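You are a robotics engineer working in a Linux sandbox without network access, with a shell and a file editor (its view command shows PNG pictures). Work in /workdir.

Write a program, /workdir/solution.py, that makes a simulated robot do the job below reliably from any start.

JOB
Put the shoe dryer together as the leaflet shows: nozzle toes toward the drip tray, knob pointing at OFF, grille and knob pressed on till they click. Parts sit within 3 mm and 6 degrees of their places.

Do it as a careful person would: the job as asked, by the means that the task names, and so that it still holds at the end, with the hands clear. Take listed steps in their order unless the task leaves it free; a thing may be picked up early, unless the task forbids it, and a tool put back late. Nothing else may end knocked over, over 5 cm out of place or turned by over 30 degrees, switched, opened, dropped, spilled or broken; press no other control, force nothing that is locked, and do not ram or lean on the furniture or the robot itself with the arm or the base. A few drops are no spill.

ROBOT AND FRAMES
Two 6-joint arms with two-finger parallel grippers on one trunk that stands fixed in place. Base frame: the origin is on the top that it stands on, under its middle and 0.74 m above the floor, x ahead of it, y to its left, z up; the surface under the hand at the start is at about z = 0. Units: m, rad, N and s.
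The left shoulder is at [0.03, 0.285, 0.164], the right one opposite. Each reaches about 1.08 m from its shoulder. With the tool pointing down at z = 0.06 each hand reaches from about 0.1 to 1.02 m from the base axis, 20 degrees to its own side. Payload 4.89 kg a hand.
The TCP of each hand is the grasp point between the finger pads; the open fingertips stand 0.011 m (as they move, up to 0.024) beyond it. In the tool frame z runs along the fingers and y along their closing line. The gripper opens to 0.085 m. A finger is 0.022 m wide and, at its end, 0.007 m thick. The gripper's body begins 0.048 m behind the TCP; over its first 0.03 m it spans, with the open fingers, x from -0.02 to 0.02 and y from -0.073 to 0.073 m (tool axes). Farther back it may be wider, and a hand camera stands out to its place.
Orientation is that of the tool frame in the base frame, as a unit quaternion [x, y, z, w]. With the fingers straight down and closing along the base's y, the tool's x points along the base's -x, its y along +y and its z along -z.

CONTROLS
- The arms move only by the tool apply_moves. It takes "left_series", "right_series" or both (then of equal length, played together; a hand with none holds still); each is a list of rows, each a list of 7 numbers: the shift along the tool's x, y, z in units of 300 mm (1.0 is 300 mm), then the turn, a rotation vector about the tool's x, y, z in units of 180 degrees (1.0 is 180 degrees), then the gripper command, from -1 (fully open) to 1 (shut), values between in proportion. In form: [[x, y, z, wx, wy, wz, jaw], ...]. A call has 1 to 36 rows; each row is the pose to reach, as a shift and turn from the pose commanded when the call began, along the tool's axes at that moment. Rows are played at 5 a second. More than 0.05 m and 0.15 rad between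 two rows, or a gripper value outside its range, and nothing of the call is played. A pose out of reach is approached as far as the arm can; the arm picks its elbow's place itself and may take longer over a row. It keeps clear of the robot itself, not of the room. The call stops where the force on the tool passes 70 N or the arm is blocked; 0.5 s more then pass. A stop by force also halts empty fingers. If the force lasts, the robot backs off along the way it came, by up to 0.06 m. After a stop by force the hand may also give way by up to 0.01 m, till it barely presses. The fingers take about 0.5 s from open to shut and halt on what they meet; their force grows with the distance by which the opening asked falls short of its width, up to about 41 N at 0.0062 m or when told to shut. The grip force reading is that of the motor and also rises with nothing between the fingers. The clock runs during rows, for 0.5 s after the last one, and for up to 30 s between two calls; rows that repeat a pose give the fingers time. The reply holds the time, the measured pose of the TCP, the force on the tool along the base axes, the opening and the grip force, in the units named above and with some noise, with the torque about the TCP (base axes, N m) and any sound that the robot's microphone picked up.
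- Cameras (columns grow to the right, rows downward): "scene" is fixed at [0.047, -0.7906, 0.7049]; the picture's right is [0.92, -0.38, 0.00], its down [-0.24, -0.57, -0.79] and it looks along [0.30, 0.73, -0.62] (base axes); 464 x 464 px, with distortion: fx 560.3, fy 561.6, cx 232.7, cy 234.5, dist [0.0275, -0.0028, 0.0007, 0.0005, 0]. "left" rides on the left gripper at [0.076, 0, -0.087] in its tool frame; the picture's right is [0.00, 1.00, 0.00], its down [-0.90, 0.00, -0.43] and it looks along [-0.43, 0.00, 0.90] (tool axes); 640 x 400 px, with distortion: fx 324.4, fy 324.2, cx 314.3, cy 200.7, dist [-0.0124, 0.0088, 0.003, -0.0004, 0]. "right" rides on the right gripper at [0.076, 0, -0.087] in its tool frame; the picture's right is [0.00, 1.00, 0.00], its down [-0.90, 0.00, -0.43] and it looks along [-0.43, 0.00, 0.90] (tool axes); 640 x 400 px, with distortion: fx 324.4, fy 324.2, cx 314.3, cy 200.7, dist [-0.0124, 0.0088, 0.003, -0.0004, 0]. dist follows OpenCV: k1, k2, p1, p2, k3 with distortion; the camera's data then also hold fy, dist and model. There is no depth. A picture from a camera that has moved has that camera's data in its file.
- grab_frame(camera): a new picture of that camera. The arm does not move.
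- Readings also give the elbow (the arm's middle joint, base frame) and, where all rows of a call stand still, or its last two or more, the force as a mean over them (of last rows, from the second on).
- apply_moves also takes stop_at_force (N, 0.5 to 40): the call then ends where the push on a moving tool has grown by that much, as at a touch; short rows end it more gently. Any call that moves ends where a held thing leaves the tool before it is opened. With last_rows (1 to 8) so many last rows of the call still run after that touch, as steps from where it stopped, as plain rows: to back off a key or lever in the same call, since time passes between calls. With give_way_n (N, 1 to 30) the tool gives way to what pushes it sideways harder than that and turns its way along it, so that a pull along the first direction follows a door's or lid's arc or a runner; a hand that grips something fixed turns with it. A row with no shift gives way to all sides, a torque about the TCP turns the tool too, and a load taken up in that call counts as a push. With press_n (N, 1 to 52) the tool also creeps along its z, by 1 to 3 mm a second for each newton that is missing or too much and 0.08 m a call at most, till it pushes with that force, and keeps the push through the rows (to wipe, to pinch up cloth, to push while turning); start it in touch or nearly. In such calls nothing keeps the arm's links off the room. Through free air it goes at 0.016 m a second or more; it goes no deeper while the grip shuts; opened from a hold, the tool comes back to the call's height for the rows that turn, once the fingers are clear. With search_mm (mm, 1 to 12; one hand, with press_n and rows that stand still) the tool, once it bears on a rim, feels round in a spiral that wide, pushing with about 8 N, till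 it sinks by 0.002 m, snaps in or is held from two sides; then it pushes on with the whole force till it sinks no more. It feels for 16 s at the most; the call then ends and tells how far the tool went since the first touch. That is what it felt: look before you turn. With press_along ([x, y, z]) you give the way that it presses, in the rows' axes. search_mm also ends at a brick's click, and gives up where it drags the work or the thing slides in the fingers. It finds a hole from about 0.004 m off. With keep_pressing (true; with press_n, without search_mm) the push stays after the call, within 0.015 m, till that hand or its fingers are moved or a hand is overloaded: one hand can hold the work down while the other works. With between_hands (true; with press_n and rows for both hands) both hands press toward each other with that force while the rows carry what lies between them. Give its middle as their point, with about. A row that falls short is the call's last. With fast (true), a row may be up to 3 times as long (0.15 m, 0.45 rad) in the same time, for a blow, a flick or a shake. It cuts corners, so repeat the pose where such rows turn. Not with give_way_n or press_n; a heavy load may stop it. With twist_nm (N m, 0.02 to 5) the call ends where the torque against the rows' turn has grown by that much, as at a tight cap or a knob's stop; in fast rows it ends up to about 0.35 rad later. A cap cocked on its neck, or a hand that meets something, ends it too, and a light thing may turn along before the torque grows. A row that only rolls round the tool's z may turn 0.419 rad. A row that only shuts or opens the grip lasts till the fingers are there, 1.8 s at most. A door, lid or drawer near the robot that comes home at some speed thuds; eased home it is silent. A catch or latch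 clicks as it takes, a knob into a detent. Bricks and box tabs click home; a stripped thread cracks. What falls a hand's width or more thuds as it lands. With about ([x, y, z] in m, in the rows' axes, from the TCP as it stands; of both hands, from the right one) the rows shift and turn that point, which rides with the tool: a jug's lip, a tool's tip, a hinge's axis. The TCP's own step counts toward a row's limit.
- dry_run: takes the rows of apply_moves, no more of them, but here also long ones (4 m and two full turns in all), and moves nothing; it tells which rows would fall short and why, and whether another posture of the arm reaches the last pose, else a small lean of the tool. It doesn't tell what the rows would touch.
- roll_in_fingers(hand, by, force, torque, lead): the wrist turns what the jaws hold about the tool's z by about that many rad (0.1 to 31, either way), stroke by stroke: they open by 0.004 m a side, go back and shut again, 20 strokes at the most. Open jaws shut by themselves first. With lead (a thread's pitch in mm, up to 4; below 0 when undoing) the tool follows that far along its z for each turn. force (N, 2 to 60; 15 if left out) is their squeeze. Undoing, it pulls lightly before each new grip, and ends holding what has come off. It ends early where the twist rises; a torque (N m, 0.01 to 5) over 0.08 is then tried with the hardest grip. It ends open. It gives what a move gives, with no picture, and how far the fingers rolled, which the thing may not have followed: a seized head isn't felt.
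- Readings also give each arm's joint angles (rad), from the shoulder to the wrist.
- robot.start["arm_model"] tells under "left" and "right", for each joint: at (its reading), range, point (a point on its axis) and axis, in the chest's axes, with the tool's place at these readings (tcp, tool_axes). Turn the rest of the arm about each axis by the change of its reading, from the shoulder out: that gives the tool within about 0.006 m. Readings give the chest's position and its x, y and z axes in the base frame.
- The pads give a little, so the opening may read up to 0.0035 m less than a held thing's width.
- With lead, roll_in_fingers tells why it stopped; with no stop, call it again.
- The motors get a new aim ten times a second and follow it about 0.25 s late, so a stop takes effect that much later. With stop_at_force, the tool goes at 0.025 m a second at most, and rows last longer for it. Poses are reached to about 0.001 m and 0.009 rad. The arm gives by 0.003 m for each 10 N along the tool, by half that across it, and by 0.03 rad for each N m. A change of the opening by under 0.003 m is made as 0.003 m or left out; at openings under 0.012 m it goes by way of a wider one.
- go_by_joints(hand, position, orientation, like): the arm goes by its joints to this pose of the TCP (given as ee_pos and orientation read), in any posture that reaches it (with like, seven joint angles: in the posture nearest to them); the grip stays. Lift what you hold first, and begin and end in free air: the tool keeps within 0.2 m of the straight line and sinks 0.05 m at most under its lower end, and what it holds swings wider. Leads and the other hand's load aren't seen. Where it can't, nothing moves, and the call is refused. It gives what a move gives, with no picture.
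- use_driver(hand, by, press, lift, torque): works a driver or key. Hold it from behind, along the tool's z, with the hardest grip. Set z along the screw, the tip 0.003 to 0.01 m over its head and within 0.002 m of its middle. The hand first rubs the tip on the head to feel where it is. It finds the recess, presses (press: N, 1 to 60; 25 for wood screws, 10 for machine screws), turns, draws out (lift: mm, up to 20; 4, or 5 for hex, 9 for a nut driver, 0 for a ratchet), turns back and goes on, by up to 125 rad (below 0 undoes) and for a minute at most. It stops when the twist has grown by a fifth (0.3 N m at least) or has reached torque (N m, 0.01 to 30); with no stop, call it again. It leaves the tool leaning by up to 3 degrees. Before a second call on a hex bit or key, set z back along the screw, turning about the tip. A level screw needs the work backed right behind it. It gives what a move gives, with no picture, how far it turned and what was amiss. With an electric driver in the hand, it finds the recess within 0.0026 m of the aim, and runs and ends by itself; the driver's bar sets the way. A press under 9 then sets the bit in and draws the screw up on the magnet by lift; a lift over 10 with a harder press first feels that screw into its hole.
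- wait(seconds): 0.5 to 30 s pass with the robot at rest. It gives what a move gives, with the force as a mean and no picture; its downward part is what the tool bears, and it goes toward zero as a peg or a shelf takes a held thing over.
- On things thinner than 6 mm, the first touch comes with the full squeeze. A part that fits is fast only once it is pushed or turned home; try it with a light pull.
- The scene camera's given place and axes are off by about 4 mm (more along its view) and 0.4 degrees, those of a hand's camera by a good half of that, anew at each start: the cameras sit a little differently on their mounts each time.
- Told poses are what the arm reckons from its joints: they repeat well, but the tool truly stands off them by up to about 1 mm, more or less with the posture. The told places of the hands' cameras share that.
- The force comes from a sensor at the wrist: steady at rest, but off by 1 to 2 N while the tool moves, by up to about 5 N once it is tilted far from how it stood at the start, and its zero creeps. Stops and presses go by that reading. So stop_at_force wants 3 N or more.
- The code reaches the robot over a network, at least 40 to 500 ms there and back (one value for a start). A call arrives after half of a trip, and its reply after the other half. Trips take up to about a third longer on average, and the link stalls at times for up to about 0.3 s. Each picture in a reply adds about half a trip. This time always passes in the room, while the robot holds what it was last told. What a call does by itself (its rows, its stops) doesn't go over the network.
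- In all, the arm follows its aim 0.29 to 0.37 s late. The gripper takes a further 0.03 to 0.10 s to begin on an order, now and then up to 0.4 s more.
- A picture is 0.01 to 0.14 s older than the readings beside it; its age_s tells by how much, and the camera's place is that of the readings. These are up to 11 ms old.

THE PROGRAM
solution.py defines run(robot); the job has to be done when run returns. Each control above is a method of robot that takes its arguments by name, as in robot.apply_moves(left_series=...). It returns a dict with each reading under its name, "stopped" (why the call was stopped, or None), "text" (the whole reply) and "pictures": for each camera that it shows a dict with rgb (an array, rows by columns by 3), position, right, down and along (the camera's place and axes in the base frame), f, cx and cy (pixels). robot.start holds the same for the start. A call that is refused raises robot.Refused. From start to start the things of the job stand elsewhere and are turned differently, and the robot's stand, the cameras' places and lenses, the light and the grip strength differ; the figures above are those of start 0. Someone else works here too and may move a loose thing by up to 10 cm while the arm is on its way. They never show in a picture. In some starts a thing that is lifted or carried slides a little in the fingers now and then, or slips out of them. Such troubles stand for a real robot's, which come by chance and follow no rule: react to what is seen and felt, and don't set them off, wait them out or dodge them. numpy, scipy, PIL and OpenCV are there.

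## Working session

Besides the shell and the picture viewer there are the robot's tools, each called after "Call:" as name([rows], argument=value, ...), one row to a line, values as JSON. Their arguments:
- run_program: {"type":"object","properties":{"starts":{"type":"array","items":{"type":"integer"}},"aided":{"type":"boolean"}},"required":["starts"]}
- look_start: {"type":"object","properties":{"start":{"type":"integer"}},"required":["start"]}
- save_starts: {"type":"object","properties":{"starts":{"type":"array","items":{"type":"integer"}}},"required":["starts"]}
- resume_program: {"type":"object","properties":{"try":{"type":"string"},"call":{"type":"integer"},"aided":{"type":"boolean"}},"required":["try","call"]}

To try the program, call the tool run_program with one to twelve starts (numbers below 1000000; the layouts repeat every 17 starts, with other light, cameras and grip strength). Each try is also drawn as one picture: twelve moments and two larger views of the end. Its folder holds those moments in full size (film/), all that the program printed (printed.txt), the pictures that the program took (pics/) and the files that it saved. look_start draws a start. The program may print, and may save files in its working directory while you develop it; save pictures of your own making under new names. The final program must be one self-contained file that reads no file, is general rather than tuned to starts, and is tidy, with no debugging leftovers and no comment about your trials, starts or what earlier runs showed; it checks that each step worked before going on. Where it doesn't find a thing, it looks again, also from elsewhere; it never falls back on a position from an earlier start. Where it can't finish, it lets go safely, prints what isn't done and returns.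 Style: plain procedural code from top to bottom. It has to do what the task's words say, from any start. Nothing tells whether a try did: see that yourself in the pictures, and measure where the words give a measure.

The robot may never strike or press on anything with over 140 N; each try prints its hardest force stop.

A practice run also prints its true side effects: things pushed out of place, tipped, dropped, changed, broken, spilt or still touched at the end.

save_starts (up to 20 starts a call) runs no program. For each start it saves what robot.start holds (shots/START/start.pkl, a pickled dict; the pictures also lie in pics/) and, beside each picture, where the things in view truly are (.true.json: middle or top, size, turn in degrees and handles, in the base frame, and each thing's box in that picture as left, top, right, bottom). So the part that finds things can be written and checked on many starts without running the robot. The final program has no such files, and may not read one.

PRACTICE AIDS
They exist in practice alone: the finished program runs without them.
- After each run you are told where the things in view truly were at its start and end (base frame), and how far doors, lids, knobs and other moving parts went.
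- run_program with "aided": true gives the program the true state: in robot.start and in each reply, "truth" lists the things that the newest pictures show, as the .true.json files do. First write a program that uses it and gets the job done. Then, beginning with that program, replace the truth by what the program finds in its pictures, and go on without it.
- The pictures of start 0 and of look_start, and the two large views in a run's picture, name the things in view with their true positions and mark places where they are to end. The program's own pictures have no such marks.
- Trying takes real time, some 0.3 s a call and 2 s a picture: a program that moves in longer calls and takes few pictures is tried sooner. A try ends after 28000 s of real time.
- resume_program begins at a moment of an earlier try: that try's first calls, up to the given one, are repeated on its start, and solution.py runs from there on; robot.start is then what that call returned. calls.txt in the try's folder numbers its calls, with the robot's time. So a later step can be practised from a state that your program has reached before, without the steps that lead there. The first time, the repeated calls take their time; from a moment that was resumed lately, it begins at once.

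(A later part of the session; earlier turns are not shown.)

```bash
cd /workdir; cat dev/p7_job.py
```

```text
# ---------------------------------------------------------------- handling parts

# The seats in the leaflet's order: the kind of part, its place in the body's frame, how far above
# that place it enters, and the number of the seat whose part carries it.
SEATS = [("filter", (-0.07, 0, 0.022), 0.038, None), ("wheel", (0, 0, 0.022), 0.038, None),
         ("knob", (0.07, -0.01, 0.06), 0.011, None), ("grille", (0, 0, 0.054), 0.007, None),
         ("tray", (0, -0.09, 0.014), 0.011, None),
         ("tube", (0.12, 0, 0.06), 0.02, None), ("tube", (-0.12, 0, 0.06), 0.02, None),
         ("tube", (0.12, 0, 0.135), 0.02, 5), ("tube", (-0.12, 0, 0.135), 0.02, 6),
         ("nozzle", (0.12, 0, 0.21), 0.02, 7), ("nozzle", (-0.12, 0, 0.21), 0.02, 8)]
CLICKING = ("knob", "grille")


def part_in(number):
    return next((thing for thing in state["things"] if thing.get("seat") == number), None)


def next_seat():
    return next((number for number in range(len(SEATS)) if not part_in(number)), len(SEATS))


def seat_pose(number):
    """Where the part of this seat belongs: in the body, or on the tube that carries it."""
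    _, place, _, carrier = SEATS[number]
    pose = state["body"]["pose"] @ shift(*place)
    if carrier is not None and part_in(carrier):
        pose[:2, 3] = carry(part_in(carrier)["pose"], [0, 0, 0.075])[:2]
    return pose


def nearest_alike(kind, seat, pose):
    """The seat, turned into that one of its equal poses which lies nearest to the given pose."""
    angle = heading(inverse(seat) @ pose)
    period = 360 if kind == "knob" else KINDS[kind][1]
    return seat @ turn("z", period * round(angle / period) if period else angle)


def foot(kind, pose):
    """The corners of a part's underside."""
    _, _, half_x, half_y, *_ = BULK[kind][0]
    return carry(pose, ring(half_x, half_y, 0) if KINDS[kind][1] else circle(half_x, 0, facets=4))


def held_pose(hand):
    return tool_now(hand) @ state["held"][hand]["in hand"]


def check_hold(hand):
    """Raises Trouble, with the part noted as lost, if it is no longer between the fingers."""
    part = state["held"].get(hand)
    if part and not max(part["width"] - 0.006, 0.0012) < opening_now(hand) < part["width"] + 0.008:
        part["pose"] = held_pose(hand)
        del state["held"][hand]
        lose(part)
        raise Trouble(f"the {part['kind']} is not in the fingers")


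def note_grip(hand):
    """Measures where the part sits in the fingers while it still stands, and keeps that view to compare with."""
    part = state["held"][hand]
    view = dict(take_view(hand), tool=np.eye(4), load=[])
    fit = fit_model([view], MODELS[part["kind"]], part["in hand"], (0.0001, 0.0001, 1e-6, 0.0005, 1e-6, 0.001))
    loose = fit_model([view], MODELS[part["kind"]], part["in hand"], (0.003, 0.0001, 1e-6, 1e-6, 1e-6, 0.001), (), (24, 12, 5, 3))
    if loose["support"] > fit["support"] + 0.3 and abs(loose["pose"][0, 3] - fit["pose"][0, 3]) > 0.003:
        fit = loose
    part["in hand"] = aim_pointer([view], fit["pose"], ()) if part["kind"] == "knob" and is_upright(part["pose"]) else fit["pose"]
    part["as gripped"] = part["in hand"], view


def come_over(part, plan, opening):
    """Brings the hand over the part and looks at it once more; gives the tool pose to come down to."""
    hand, kind = plan["hand"], part["kind"]
    set_jaws(hand, opening)
    go_over(hand, part["pose"] @ plan["tool"], RISE, f"the {kind}", part_balls(kind, inverse(plan["tool"])))
    view = take_view(hand)
    recheck([view], part)
    raised = is_upright(part["pose"]) and part["pose"][2, 3] > 0.008
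    fit = fit_thing([view], kind, part["pose"], things_but(part), spread=(0.002, 0.002, 0.0002, 0.005, 0.005, 0.03) if raised else None)
    if fit["seen"] > 0.3 and fit["support"] < 0.5:
        lose(part)
        raise Trouble(f"the {kind} is not where it was")
    if fit["seen"] > 0.3:
        moved = np.linalg.norm(foot(kind, fit["pose"]) - foot(kind, part["pose"]), axis=1).max()
        part["pose"] = fit["pose"]
        if moved > 0.007:
            raise Trouble(f"the {kind} has moved")
    if state["lost"]:
        raise Trouble("something has been moved")
    tool = part["pose"] @ plan["tool"]
    glide(hand, above(tool, RISE - 0.015))
    return tool


def take(part, plan):
    """Grips the part and lifts it."""
    hand, kind = plan["hand"], part["kind"]
    tool = come_over(part, plan, plan["opening"])
    if play(hand, way_down(tool, RISE - 0.015, 0.004, 0.005), stop_at_force=6) or glide(hand, tool, 0.002, stop_at_force=6):
        if not stands_on_table(part["pose"]):
            state["balks"][hand].append(tool)
        lose(part)
        raise Trouble(f"the fingers met something on their way down to the {kind}")
    set_jaws(hand, 0)
    hold = inverse(tool_now(hand)) @ part["pose"]
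    part.update({"in hand": shift(y=(inverse(plan["tool"])[1, 3] - hold[1, 3])) @ hold, "width": plan["width"], "seat": None})
    state["held"][hand] = part
    check_hold(hand)
    note_grip(hand)
    start = tool_now(hand)
    stopped = play(hand, way_down(start, 0, 0.012 if stands_on_table(part["pose"]) else 0.04, 0.004), stop_at_force=12)
    check_hold(hand)
    if stopped:
        glide(hand, start, 0.004, stop_at_force=20)
        let_go(hand)
        state["balks"][hand].append(tool)
        lose(part)
        raise Trouble(f"the {kind} does not come up")
    glide(hand, above(start, RISE), 0.025)
    check_hold(hand)


def let_go(hand):
    """Opens the fingers a little and lifts the hand clear."""
    part = state["held"][hand]
    part["pose"] = held_pose(hand)
    del state["held"][hand], part["as gripped"]
    set_jaws(hand, min(part["width"] + 0.012, FULL_OPEN))
    start = tool_now(hand)
    play(hand, [above(start, height) for height in (0.003, 0.008, 0.015, 0.025, 0.04, 0.065, 0.095, RISE, RISE)])


def slip_in_view(part, view):
    """The pose in the fingers at which the edges that the part had at the grip best meet those in this view.

    Also gives how well they meet there, and how well at the pose that is known so far.
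    """
    gripped, first_view = part["as gripped"]
    first, now = (edge_profiles(dict(first_view, image=one["image"]), NEAR_MODELS[part["kind"]], gripped, (), span)
                  for one, span in ((first_view, 3), (view, 60)))
    rows = np.arange(len(first["merit"]))
    best = np.argmax((first["merit"] + 0.5 * first["sharp"]) / (1 + (first["offsets"] / 2) ** 2), 1)
    pad = shift(z=tip_reach(part["width"]) - 0.004)
    stir = first["slope"] @ np.array([[0, 0, 0.001, 0, 0, 0], difference(pad @ turn("y", 1) @ inverse(pad) @ gripped, gripped)]).T
    weights = np.minimum(np.linalg.norm(stir, axis=1) / 1.5, 1) ** 2 * (first["sharp"][rows, best] > 0.5)
    offsets = np.arange(-60, 60.1, 0.25)
    shown = np.array([(np.minimum(sharp / 0.5, 1)[:, None] * np.exp(-((places[:, None] - offsets) / 0.85) ** 2)).max(0)
                      for places, sharp in zip(now["offsets"], now["sharp"])])

    def agreement(poses, asides):
        points = first["local"] @ np.swapaxes(poses[:, :3, :3], 1, 2) + poses[:, None, :3, 3]
        places = ((project(first_view, points)[0] - first["pixels"]) * first["normal"]).sum(-1) + first["offsets"][rows, best]
        columns = (np.clip((places + aside * first["slope"][:, 0] + 60.125) * 4, 0, len(offsets) - 1).astype(int) for aside in asides)
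        return np.array([shown[rows, column] @ weights for column in columns]) / max(weights.sum(), 1)

    asides, slides, swings = np.arange(-0.003, 0.0031, 0.00025), np.arange(-0.011, 0.021, 0.00025), np.arange(-12, 12.1, 0.5)
    swung = np.array([pad @ turn("y", swing) @ inverse(pad) @ gripped for swing in swings])
    poses = np.array([shift(z=slide) @ swung for slide in slides])
    scores = agreement(poses.reshape(-1, 4, 4), asides).reshape(len(asides), len(slides), len(swings))
    scores -= 50 * np.abs(asides)[:, None, None] + 4 * np.abs(slides)[:, None] + 0.012 * np.abs(swings)
    aside, slide, swing = np.unravel_index(scores.argmax(), scores.shape)
    return shift(asides[aside]) @ poses[slide, swing], scores.max(), agreement(part["in hand"][None], [0])[0, 0]


def measure_held(hand, view):
    """Finds whether the part has slid, swung or turned between the pads."""
    part = state["held"][hand]
    pose, score, score_unmoved = slip_in_view(part, view)
    if score < 0.3:
        raise Trouble(f"the {part['kind']} can't be made out in the fingers")
    if score_unmoved < 0.65 * score:
        part["in hand"] = pose
        if abs(difference(pose, part["as gripped"][0])[4]) > np.radians(6 if part["kind"] == "tray" else 3.5):
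            raise Trouble(f"the {part['kind']} has swung in the fingers")
    if part["kind"] == "knob":
        part["in hand"] = aim_pointer([dict(view, tool=np.eye(4), load=[])], part["in hand"], ())
    view["load"] = [{"kind": part["kind"], "pose": view["tool"] @ part["in hand"]}]


def measure_body(views):
    """Finds the body afresh in close views."""
    body = state["body"]
    fit = fit_model(views, MODELS["body"], body["pose"], (0.0002, 0.0002, 1e-6, 1e-6, 1e-6, 0.0005), things_but(body), (8, 5, 3))
    loose = fit_model(views, MODELS["body"], body["pose"], STANDING, things_but(body), (16, 10, 5, 3))
    if loose["support"] > fit["support"] + (0.14 if fit["support"] > 0.7 else 0.02):
        fit = loose
    if fit["support"] < 0.55:
        lose(body)
        raise Trouble("the dryer body is not where it was")
    move_body(fit["pose"])


def fit_seated(views, part):
    """Fits a part where it belongs in its seat, but for the play that it has there."""
    seat = nearest_alike(part["kind"], state["body"]["pose"] @ shift(*SEATS[part["seat"]][1]), part["pose"])
    return fit_model(views, MODELS[part["kind"]], seat, (0.0001, 0.0001, 1e-6, 1e-6, 1e-6, 0.002), things_but(part), (7, 4, 3))


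def sight(hand, number):
    """Looks at the held part, the body and the tube that carries the seat; gives the seat's pose."""
    kind, _, _, carrier = SEATS[number]
    view = take_view(hand)
    measure_held(hand, view)
    measure_body([view])
    if carrier is not None:
        part_in(carrier)["pose"] = fit_seated([view], part_in(carrier))["pose"]
    return nearest_alike(kind, seat_pose(number), held_pose(hand))


def hold_at(hand, goal):
    """Brings the held part straight to a pose."""
    part = state["held"][hand]
    stopped = glide(hand, goal @ inverse(part["in hand"]), 0.012)
    check_hold(hand)
    if stopped:
        raise Trouble(f"the {part['kind']} met something: {stopped}")


def wrench_now(hand):
    reading = state["reading"]
    return np.r_[reading.get(hand + "_mean force", reading[hand + "_ft_force"]), reading[hand + "_ft_torque"]]


def press(hand, force, rows, **options):
    """Presses the held part straight down; tells whether it clicked."""
    tool = tool_now(hand)
    play(hand, [tool] * rows, press_n=force, press_along=[float(x) for x in -tool[2, :3]], **options)
    check_hold(hand)
    return any(sound in str(state["reading"].get("heard")) for sound in ("snap", "click"))


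def way_off_rim(hand, load):
    """A small level shift that takes the held part off the rim that it bears on with this load.

    A chamfer shows the way by its push. The tray's rim is flat, but the torque tells which end or side bears on it.
    """
    if state["held"][hand]["kind"] != "tray":
        return 0.0008 * unit(load[:2]) * (np.linalg.norm(load[:2]) > 1.0)
    touch = tool_now(hand)[:3, 3] + np.array([-load[4], load[3], 0]) / load[2]
    touch = carry(inverse(held_pose(hand)), touch)[:2]
    return held_pose(hand)[:2, :2] @ (np.sign(touch) * [-0.0012, -0.0007] * (np.abs(touch) > [0.06, 0.008]))


def feel_in(hand, seat, entry):
    """Lowers the held part into its seat, peck by peck if it meets the rim, and pushes it home; tells whether it is."""
    kind = state["held"][hand]["kind"]
    hanging, load, slack = wrench_now(hand), np.zeros(6), 0.0035 if kind in CLICKING else 0.0025

    def heights():
        return foot(kind, held_pose(hand))[:, 2] - seat[2, 3]

    for last_resort in [False] * 4 + [True, False]:
        if load[2] > 2 and heights().min() < entry - 0.005 and kind != "tray":
            clicked = press(hand, 12, 4)
        elif load[2] > 2 and last_resort:
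            clicked = press(hand, 10, 4, search_mm=4)
        else:
            if load[2] > 2:
                aside, tool = way_off_rim(hand, load), tool_now(hand)
                if not aside.any():
                    continue
                play(hand, [shift(z=0.004) @ tool] + [shift(*aside, 0.004) @ tool] * 2)
            glide(hand, shift(z=-max(heights().mean() + 0.002, 0.002)) @ tool_now(hand), 0.002, stop_at_force=3.5)
            clicked = press(hand, 6, 4)
        load = wrench_now(hand) - hanging
        if kind in ("tray", "knob"):
            measure_held(hand, take_view(hand))
        if kind == "knob" and not clicked and abs(heading(inverse(seat) @ held_pose(hand))) > 2.5:
            break
        if clicked or heights().mean() < slack and np.ptp(heights()) < 0.006:
            if kind in CLICKING:
                return clicked or press(hand, 26, 10) or press(hand, 36, 8)
            press(hand, 8 if kind == "tray" else 15, 5)
            if heights().mean() < -0.016 or (wrench_now(hand) - hanging)[2] < 3:
                state["doubt"] = True
                raise Trouble(f"nothing bears the {kind} in its place")
            return True
    return False


def insert(hand, number):
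    """Lines the held part up over its seat by sight, and brings it home by feel."""
    kind, _, entry, _ = SEATS[number]
    seat = sight(hand, number)
    for _ in range(3):
        hold_at(hand, shift(z=entry + 0.014) @ seat)
        seat = sight(hand, number)
        for above in (0.008, 0.003):
            hold_at(hand, shift(z=entry + above) @ seat)
        if feel_in(hand, seat, entry):
            return
        glide(hand, shift(z=seat[2, 3] + entry + 0.025 - held_pose(hand)[2, 3]) @ tool_now(hand), 0.003, stop_at_force=10)
        check_hold(hand)
        seat = sight(hand, number)
    raise Trouble(f"the {kind} does not go in")


def confirm(part):
    """Looks how a part lies that has just been left on the table."""
    if not examine(part, [], 0.7):
        lose(part)
        raise Trouble(f"the {part['kind']} has not stayed where it was left")


def set_down(hand, goal):
    """Sets the held part down on the table, at about this pose."""
    part = state["held"][hand]
    tool = goal @ inverse(part["in hand"])
    go_over(hand, tool, RISE, f"set the {part['kind']} down")
    glide(hand, above(tool, RISE - 0.015))
    if not glide(hand, above(tool, 0.012), 0.005, stop_at_force=5):
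        glide(hand, shift(z=-0.022) @ tool, 0.0015, stop_at_force=3)
    check_hold(hand)
    let_go(hand)
    part["pose"] = shift(*(part["pose"] - goal)[:2, 3]) @ landed(part["kind"], goal)
    confirm(part)


def drag(part, plan):
    """Draws a part along the table under the fingertips."""
    hand, tool = plan["hand"], come_over(part, plan, DRAG_OPENING)
    if not play(hand, way_down(tool, RISE - 0.015, 0.012, 0.005), stop_at_force=5):
        glide(hand, shift(z=-0.01) @ tool, 0.002, stop_at_force=3)
    start = tool_now(hand)
    if -0.008 < start[2, 3] - tool[2, 3] < 0.012:
        line = tool_line(start, shift(*plan["way"]) @ start, 0.005)
        free = clearance(hand, joints_for(hand, line), obstacles(part), DRAG_OPENING, None, whole_arm(OTHER[hand])) > -0.004
        play(hand, [start] * 2 + list(line[:np.cumprod(free).sum()]), press_n=5, press_along=(-start[2, :3]).tolist())
        part["pose"] = shift(*(tool_now(hand) - start)[:2, 3]) @ part["pose"]
    play(hand, way_down(tool_now(hand), 0, RISE, 0.02))
    confirm(part)


def put_away(hand):
    """Sets the held part down wherever there is room, upright if the grip allows."""
    part = state["held"][hand]
    part["pose"] = held_pose(hand)
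    grip = {"hand": hand, "tool": inverse(part["in hand"]), "width": part["width"], "score": 0}
    for rest in stand_ups(part, grip) + new_rests(part, grip, KINDS[part["kind"]][2][1:]) + [resting(part["kind"], part["pose"][2, :3])]:
        plan = plan_setting_down(part, [dict(grip, rest=rest)], lambda pose: True)
        if plan:
            return set_down(hand, plan["goal"])
    raise Trouble(f"no room to set the {part['kind']} down")


def fit_at_seat(views, kind, number, near):
    """Fits a part in its seat, part way in, on its rim and cocked; the best fit also tells whether the part is home."""
    _, place, entry, _ = SEATS[number]
    seat = nearest_alike(kind, state["body"]["pose"] @ shift(*place), near)
    ways = [shift(z=height) for height in np.linspace(0, entry, int(entry / 0.006) + 2)]
    rise = 0.005 if kind == "tray" else 0.0025
    for axis, half in zip("yx", BULK[kind][0][2:4]):
        ways += [shift(z=rise) @ turn(axis, side * np.degrees(rise / half)) for side in (1, -1)]
    fits = [fit_thing(views, kind, seat @ way, things_but(part_in(number)), (7, 4, 3), (0.0005, 0.0005, 0.0003, 0.005, 0.005, 0.02))
            for way in ways]
    fit = max(fits, key=lambda one: one["support"] + 0.06 * (one is fits[0]))
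    error = difference(fit["pose"], seat)
    high = (foot(kind, fit["pose"])[:, 2] - seat[2, 3]).max()
    return dict(fit, home=np.linalg.norm(error[:2]) < 0.0027 and high < 0.003 and np.linalg.norm(error[3:]) < 0.08)


def is_seen_home(views, part):
    """Whether the views show the part in its seat; the wheel is known by its colour down in the well."""
    if part["kind"] != "wheel":
        fit = fit_at_seat(views, part["kind"], part["seat"], part["pose"])
        return fit["home"] and fit["seen"] > 0.25 and fit["support"] > 0.45
    seat = seat_pose(part["seat"])
    steep = [view for view in views if unit(camera_pose(view)[:3, 3] - seat[:3, 3])[2] > 0.9]
    colours, count = colours_at(steep, carry(seat, circle(0.016, 0.01)))
    return colours[:, COLOURS.index("red")] @ count > 0.4 * max(count.sum(), 8)


def misfit(views, part):
    """Looks whether a part sits right; if not, takes note of that and tells what is to be mended.

    A part that has clicked is fast, and stays as it is.
    """
    fit = fit_at_seat(views, part["kind"], part["seat"], part["pose"])
    if fit["seen"] > 0.15 and fit["support"] < 0.4:
        lose(part)
        return f"the {part['kind']} is not in its place"
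    part["askew"] = fit["seen"] > 0.15 and not fit["home"]
    if part["askew"] and part["kind"] not in CLICKING:
        part.update(pose=fit["pose"], seat=None)
        return f"the {part['kind']} does not sit right"
    return None


def find_in_seat(views):
    """Looks whether a missing part has fallen into the seat that is next in turn, or onto it."""
    number = next_seat()
    if number == len(SEATS) or SEATS[number][0] not in missing():
        return
    kind = SEATS[number][0]
    part = {"kind": kind, "pose": seat_pose(number), "seat": number, "worth": 1}
    if kind == "wheel":
        there = is_seen_home(views, part)
    else:
        fit = fit_at_seat(views, kind, number, part["pose"])
        part.update(pose=fit["pose"], seat=number if fit["home"] and kind not in CLICKING else None)
        there = fit["worth"] > 0.6
    if there:
        state["things"].append(part)


def lies_on_dryer(part):
    x, y, z = carry(inverse(state["body"]["pose"]), middle(part))
    return abs(x) < 0.165 and -0.125 < y < 0.065 and z > 0.012


def fill_seat(number):
    """Fits a part into the seat, or moves a part so that one can be fitted."""
    kind, _, entry, _ = SEATS[number]
    seat = seat_pose(number)
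    parts = [thing for thing in things_but() if thing["kind"] == kind and thing.get("seat") is None]
    parts = [part for part in parts if lies_on_dryer(part)] or parts
    plans = [(plan_fitting(part, seat), part) for part in parts]
    plan, part = max((pair for pair in plans if pair[0]), key=lambda pair: pair[0]["score"], default=(None, None))
    if not plan:
        part, plan = next(filter(None, (plan_help(part, seat) for part in parts)), (None, None))
        if not plan:
            state["balks"] = {hand: [] for hand in HANDS}
            for part in parts:
                lose(part)
            raise Trouble(f"no {kind} is within reach")
        if "way" in plan:
            return drag(part, plan)
        take(part, plan)
        return set_down(plan["hand"], plan["goal"])
    take(part, plan)
    hand = plan["hand"]
    height = max(entry + 0.04, RISE - seat[2, 3])
    go_over(hand, seat_pose(number) @ inverse(seat) @ plan["goal"] @ inverse(part["in hand"]), height, f"the seat of the {kind}")
    insert(hand, number)
    let_go(hand)
    part.update(seat=number, pose=nearest_alike(kind, seat_pose(number), part["pose"]))
    views = [take_view(hand)]
    measure_body(views)
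    if not is_seen_home(views, part):
        state["doubt"] = True
        if kind == "wheel":
            lose(part)
        raise Trouble(f"the {kind} is not seen in its seat")


def inspect():
    """Looks the dryer over from several sides; raises Trouble if a part is not as it should be."""
    body = state["body"]
    top = max(middle(thing)[2] for thing in state["things"] if thing is body or thing.get("seat") is not None)
    ways = [((heading(body["pose"]) + angle + 180) % 360 - 180, 35) for angle in (90, 140, 40, -90, -140, -40, 180, 0)]
    views = look_around(body["pose"][:3, 3] + top / 2 * UP, 0.3 + top / 3, ways, 3)
    measure_body(views)
    state["doubt"] = False
    buried = [seat[3] for number, seat in enumerate(SEATS) if part_in(number)]
    faults = [misfit(views, part_in(number)) for number, seat in enumerate(SEATS)
              if part_in(number) and number not in buried and seat[0] != "wheel"]
    if any(faults):
        raise Trouble("; ".join(filter(None, faults)))


def find_tumbled(views, kind, barren):
    """Looks in the views for signs of a missing part, however it lies, and examines these."""
    for part in detect(views, colour_votes(views, things_but()), kind, 1, things_but(), 0.45):
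        if all(np.linalg.norm(middle(part) - place) > 0.03 for place in barren):
            if examine(part, views, 0.75):
                return
            barren.append(middle(part))
    for _ in range(2):
        part = {"kind": kind, "pose": detect_roughly(views, kind, things_but(), barren)}
        if part["pose"] is None or examine(part, views, 0.75):
            return
        barren.append(middle(part))


def find_lost():
    """Looks for whatever is missing: first about where it was last, then all over the table."""
    views, barren = [], {kind: [] for kind in COUNTS}
    spots = [np.r_[spot[:2], 0.03] for spot in state["lost"][-2:]]
    rounds = [lambda spot=spot: look_around(spot, 0.38, ((0, 0), (90, 20), (-90, 20), (180, 20), (0, 25)), 3) for spot in spots]
    for more, least in [(more, 0.65) for more in rounds] + [(lambda: survey(SURVEYS[0]), 0.6), (lambda: survey(SURVEYS[1]), 0.52)]:
        if missing():
            views += more()
            recheck(views)
            find_large(views, least)
            find_in_seat(views)
            for kind in [kind for kind in missing() if kind in COUNTS]:
                find_tumbled(views, kind, barren[kind])


def recover():
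    """Gets the hands free and clear after trouble, finds what has been lost and settles doubts about the dryer."""
    for hand in HANDS:
        try:
            check_hold(hand)
        except Trouble as trouble:
            print(trouble)
        if hand not in state["held"] and state["jaw"][hand] > 0.99:
            set_jaws(hand, opening_now(hand) + 0.012)
        rise_clear(hand)
    find_lost()
    state["lost"] = []
    for hand in list(state["held"]):
        put_away(hand)
    if state["doubt"]:
        inspect()


def assemble():
    """Fills the seats in their order, then looks the whole over; goes back to whatever is not right."""
    troubles, unsettled = np.zeros(len(SEATS) + 1), True
    while troubles.max() < 12:
        number = next_seat()
        try:
            if unsettled:
                unsettled = False
                recover()
            elif number < len(SEATS):
                troubles[number] += 0.5
                fill_seat(number)
            else:
                return inspect()
        except (Trouble, state["robot"].Refused) as trouble:
            print(trouble)
            troubles[number] += 1
            unsettled = True


def leave():
    """Lets go of whatever is held, without dropping it, and takes both hands out of the way."""
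    for hand in list(state["held"]):
        try:
            put_away(hand)
        except Trouble:
            if hand in state["held"]:
                glide(hand, shift(z=-tool_now(hand)[2, 3]) @ tool_now(hand), 0.004, stop_at_force=4)
                let_go(hand)
    for hand in sorted(HANDS, key=lambda hand: hand in state["parked"]):
        rise_clear(hand)
        park(hand)


def run(robot):
    state.clear()
    state.update({"robot": robot, "reading": robot.start, "jaw": {hand: -1.0 for hand in HANDS}, "mount": {}, "told mount": {},
                  "calibrated": set(), "table tint": {}, "things": [], "held": {}, "lost": [], "doubt": False, "parked": set(),
                  "balks": {hand: [] for hand in HANDS}, "unknown": [block(shift(0.7, 0.02), 0.27, 0.36, 0, 0.275)]})
    for stage in (explore, assemble, leave):
        try:
            if stage is not assemble or "body" in state:
                stage()
        except (Trouble, robot.Refused) as trouble:
            print(trouble)
    undone = [seat[0] for number, seat in enumerate(SEATS) if not part_in(number) or part_in(number).get("askew")]
    print("Not done: " + ", ".join(undone) if undone else "The shoe dryer is put together.")
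```

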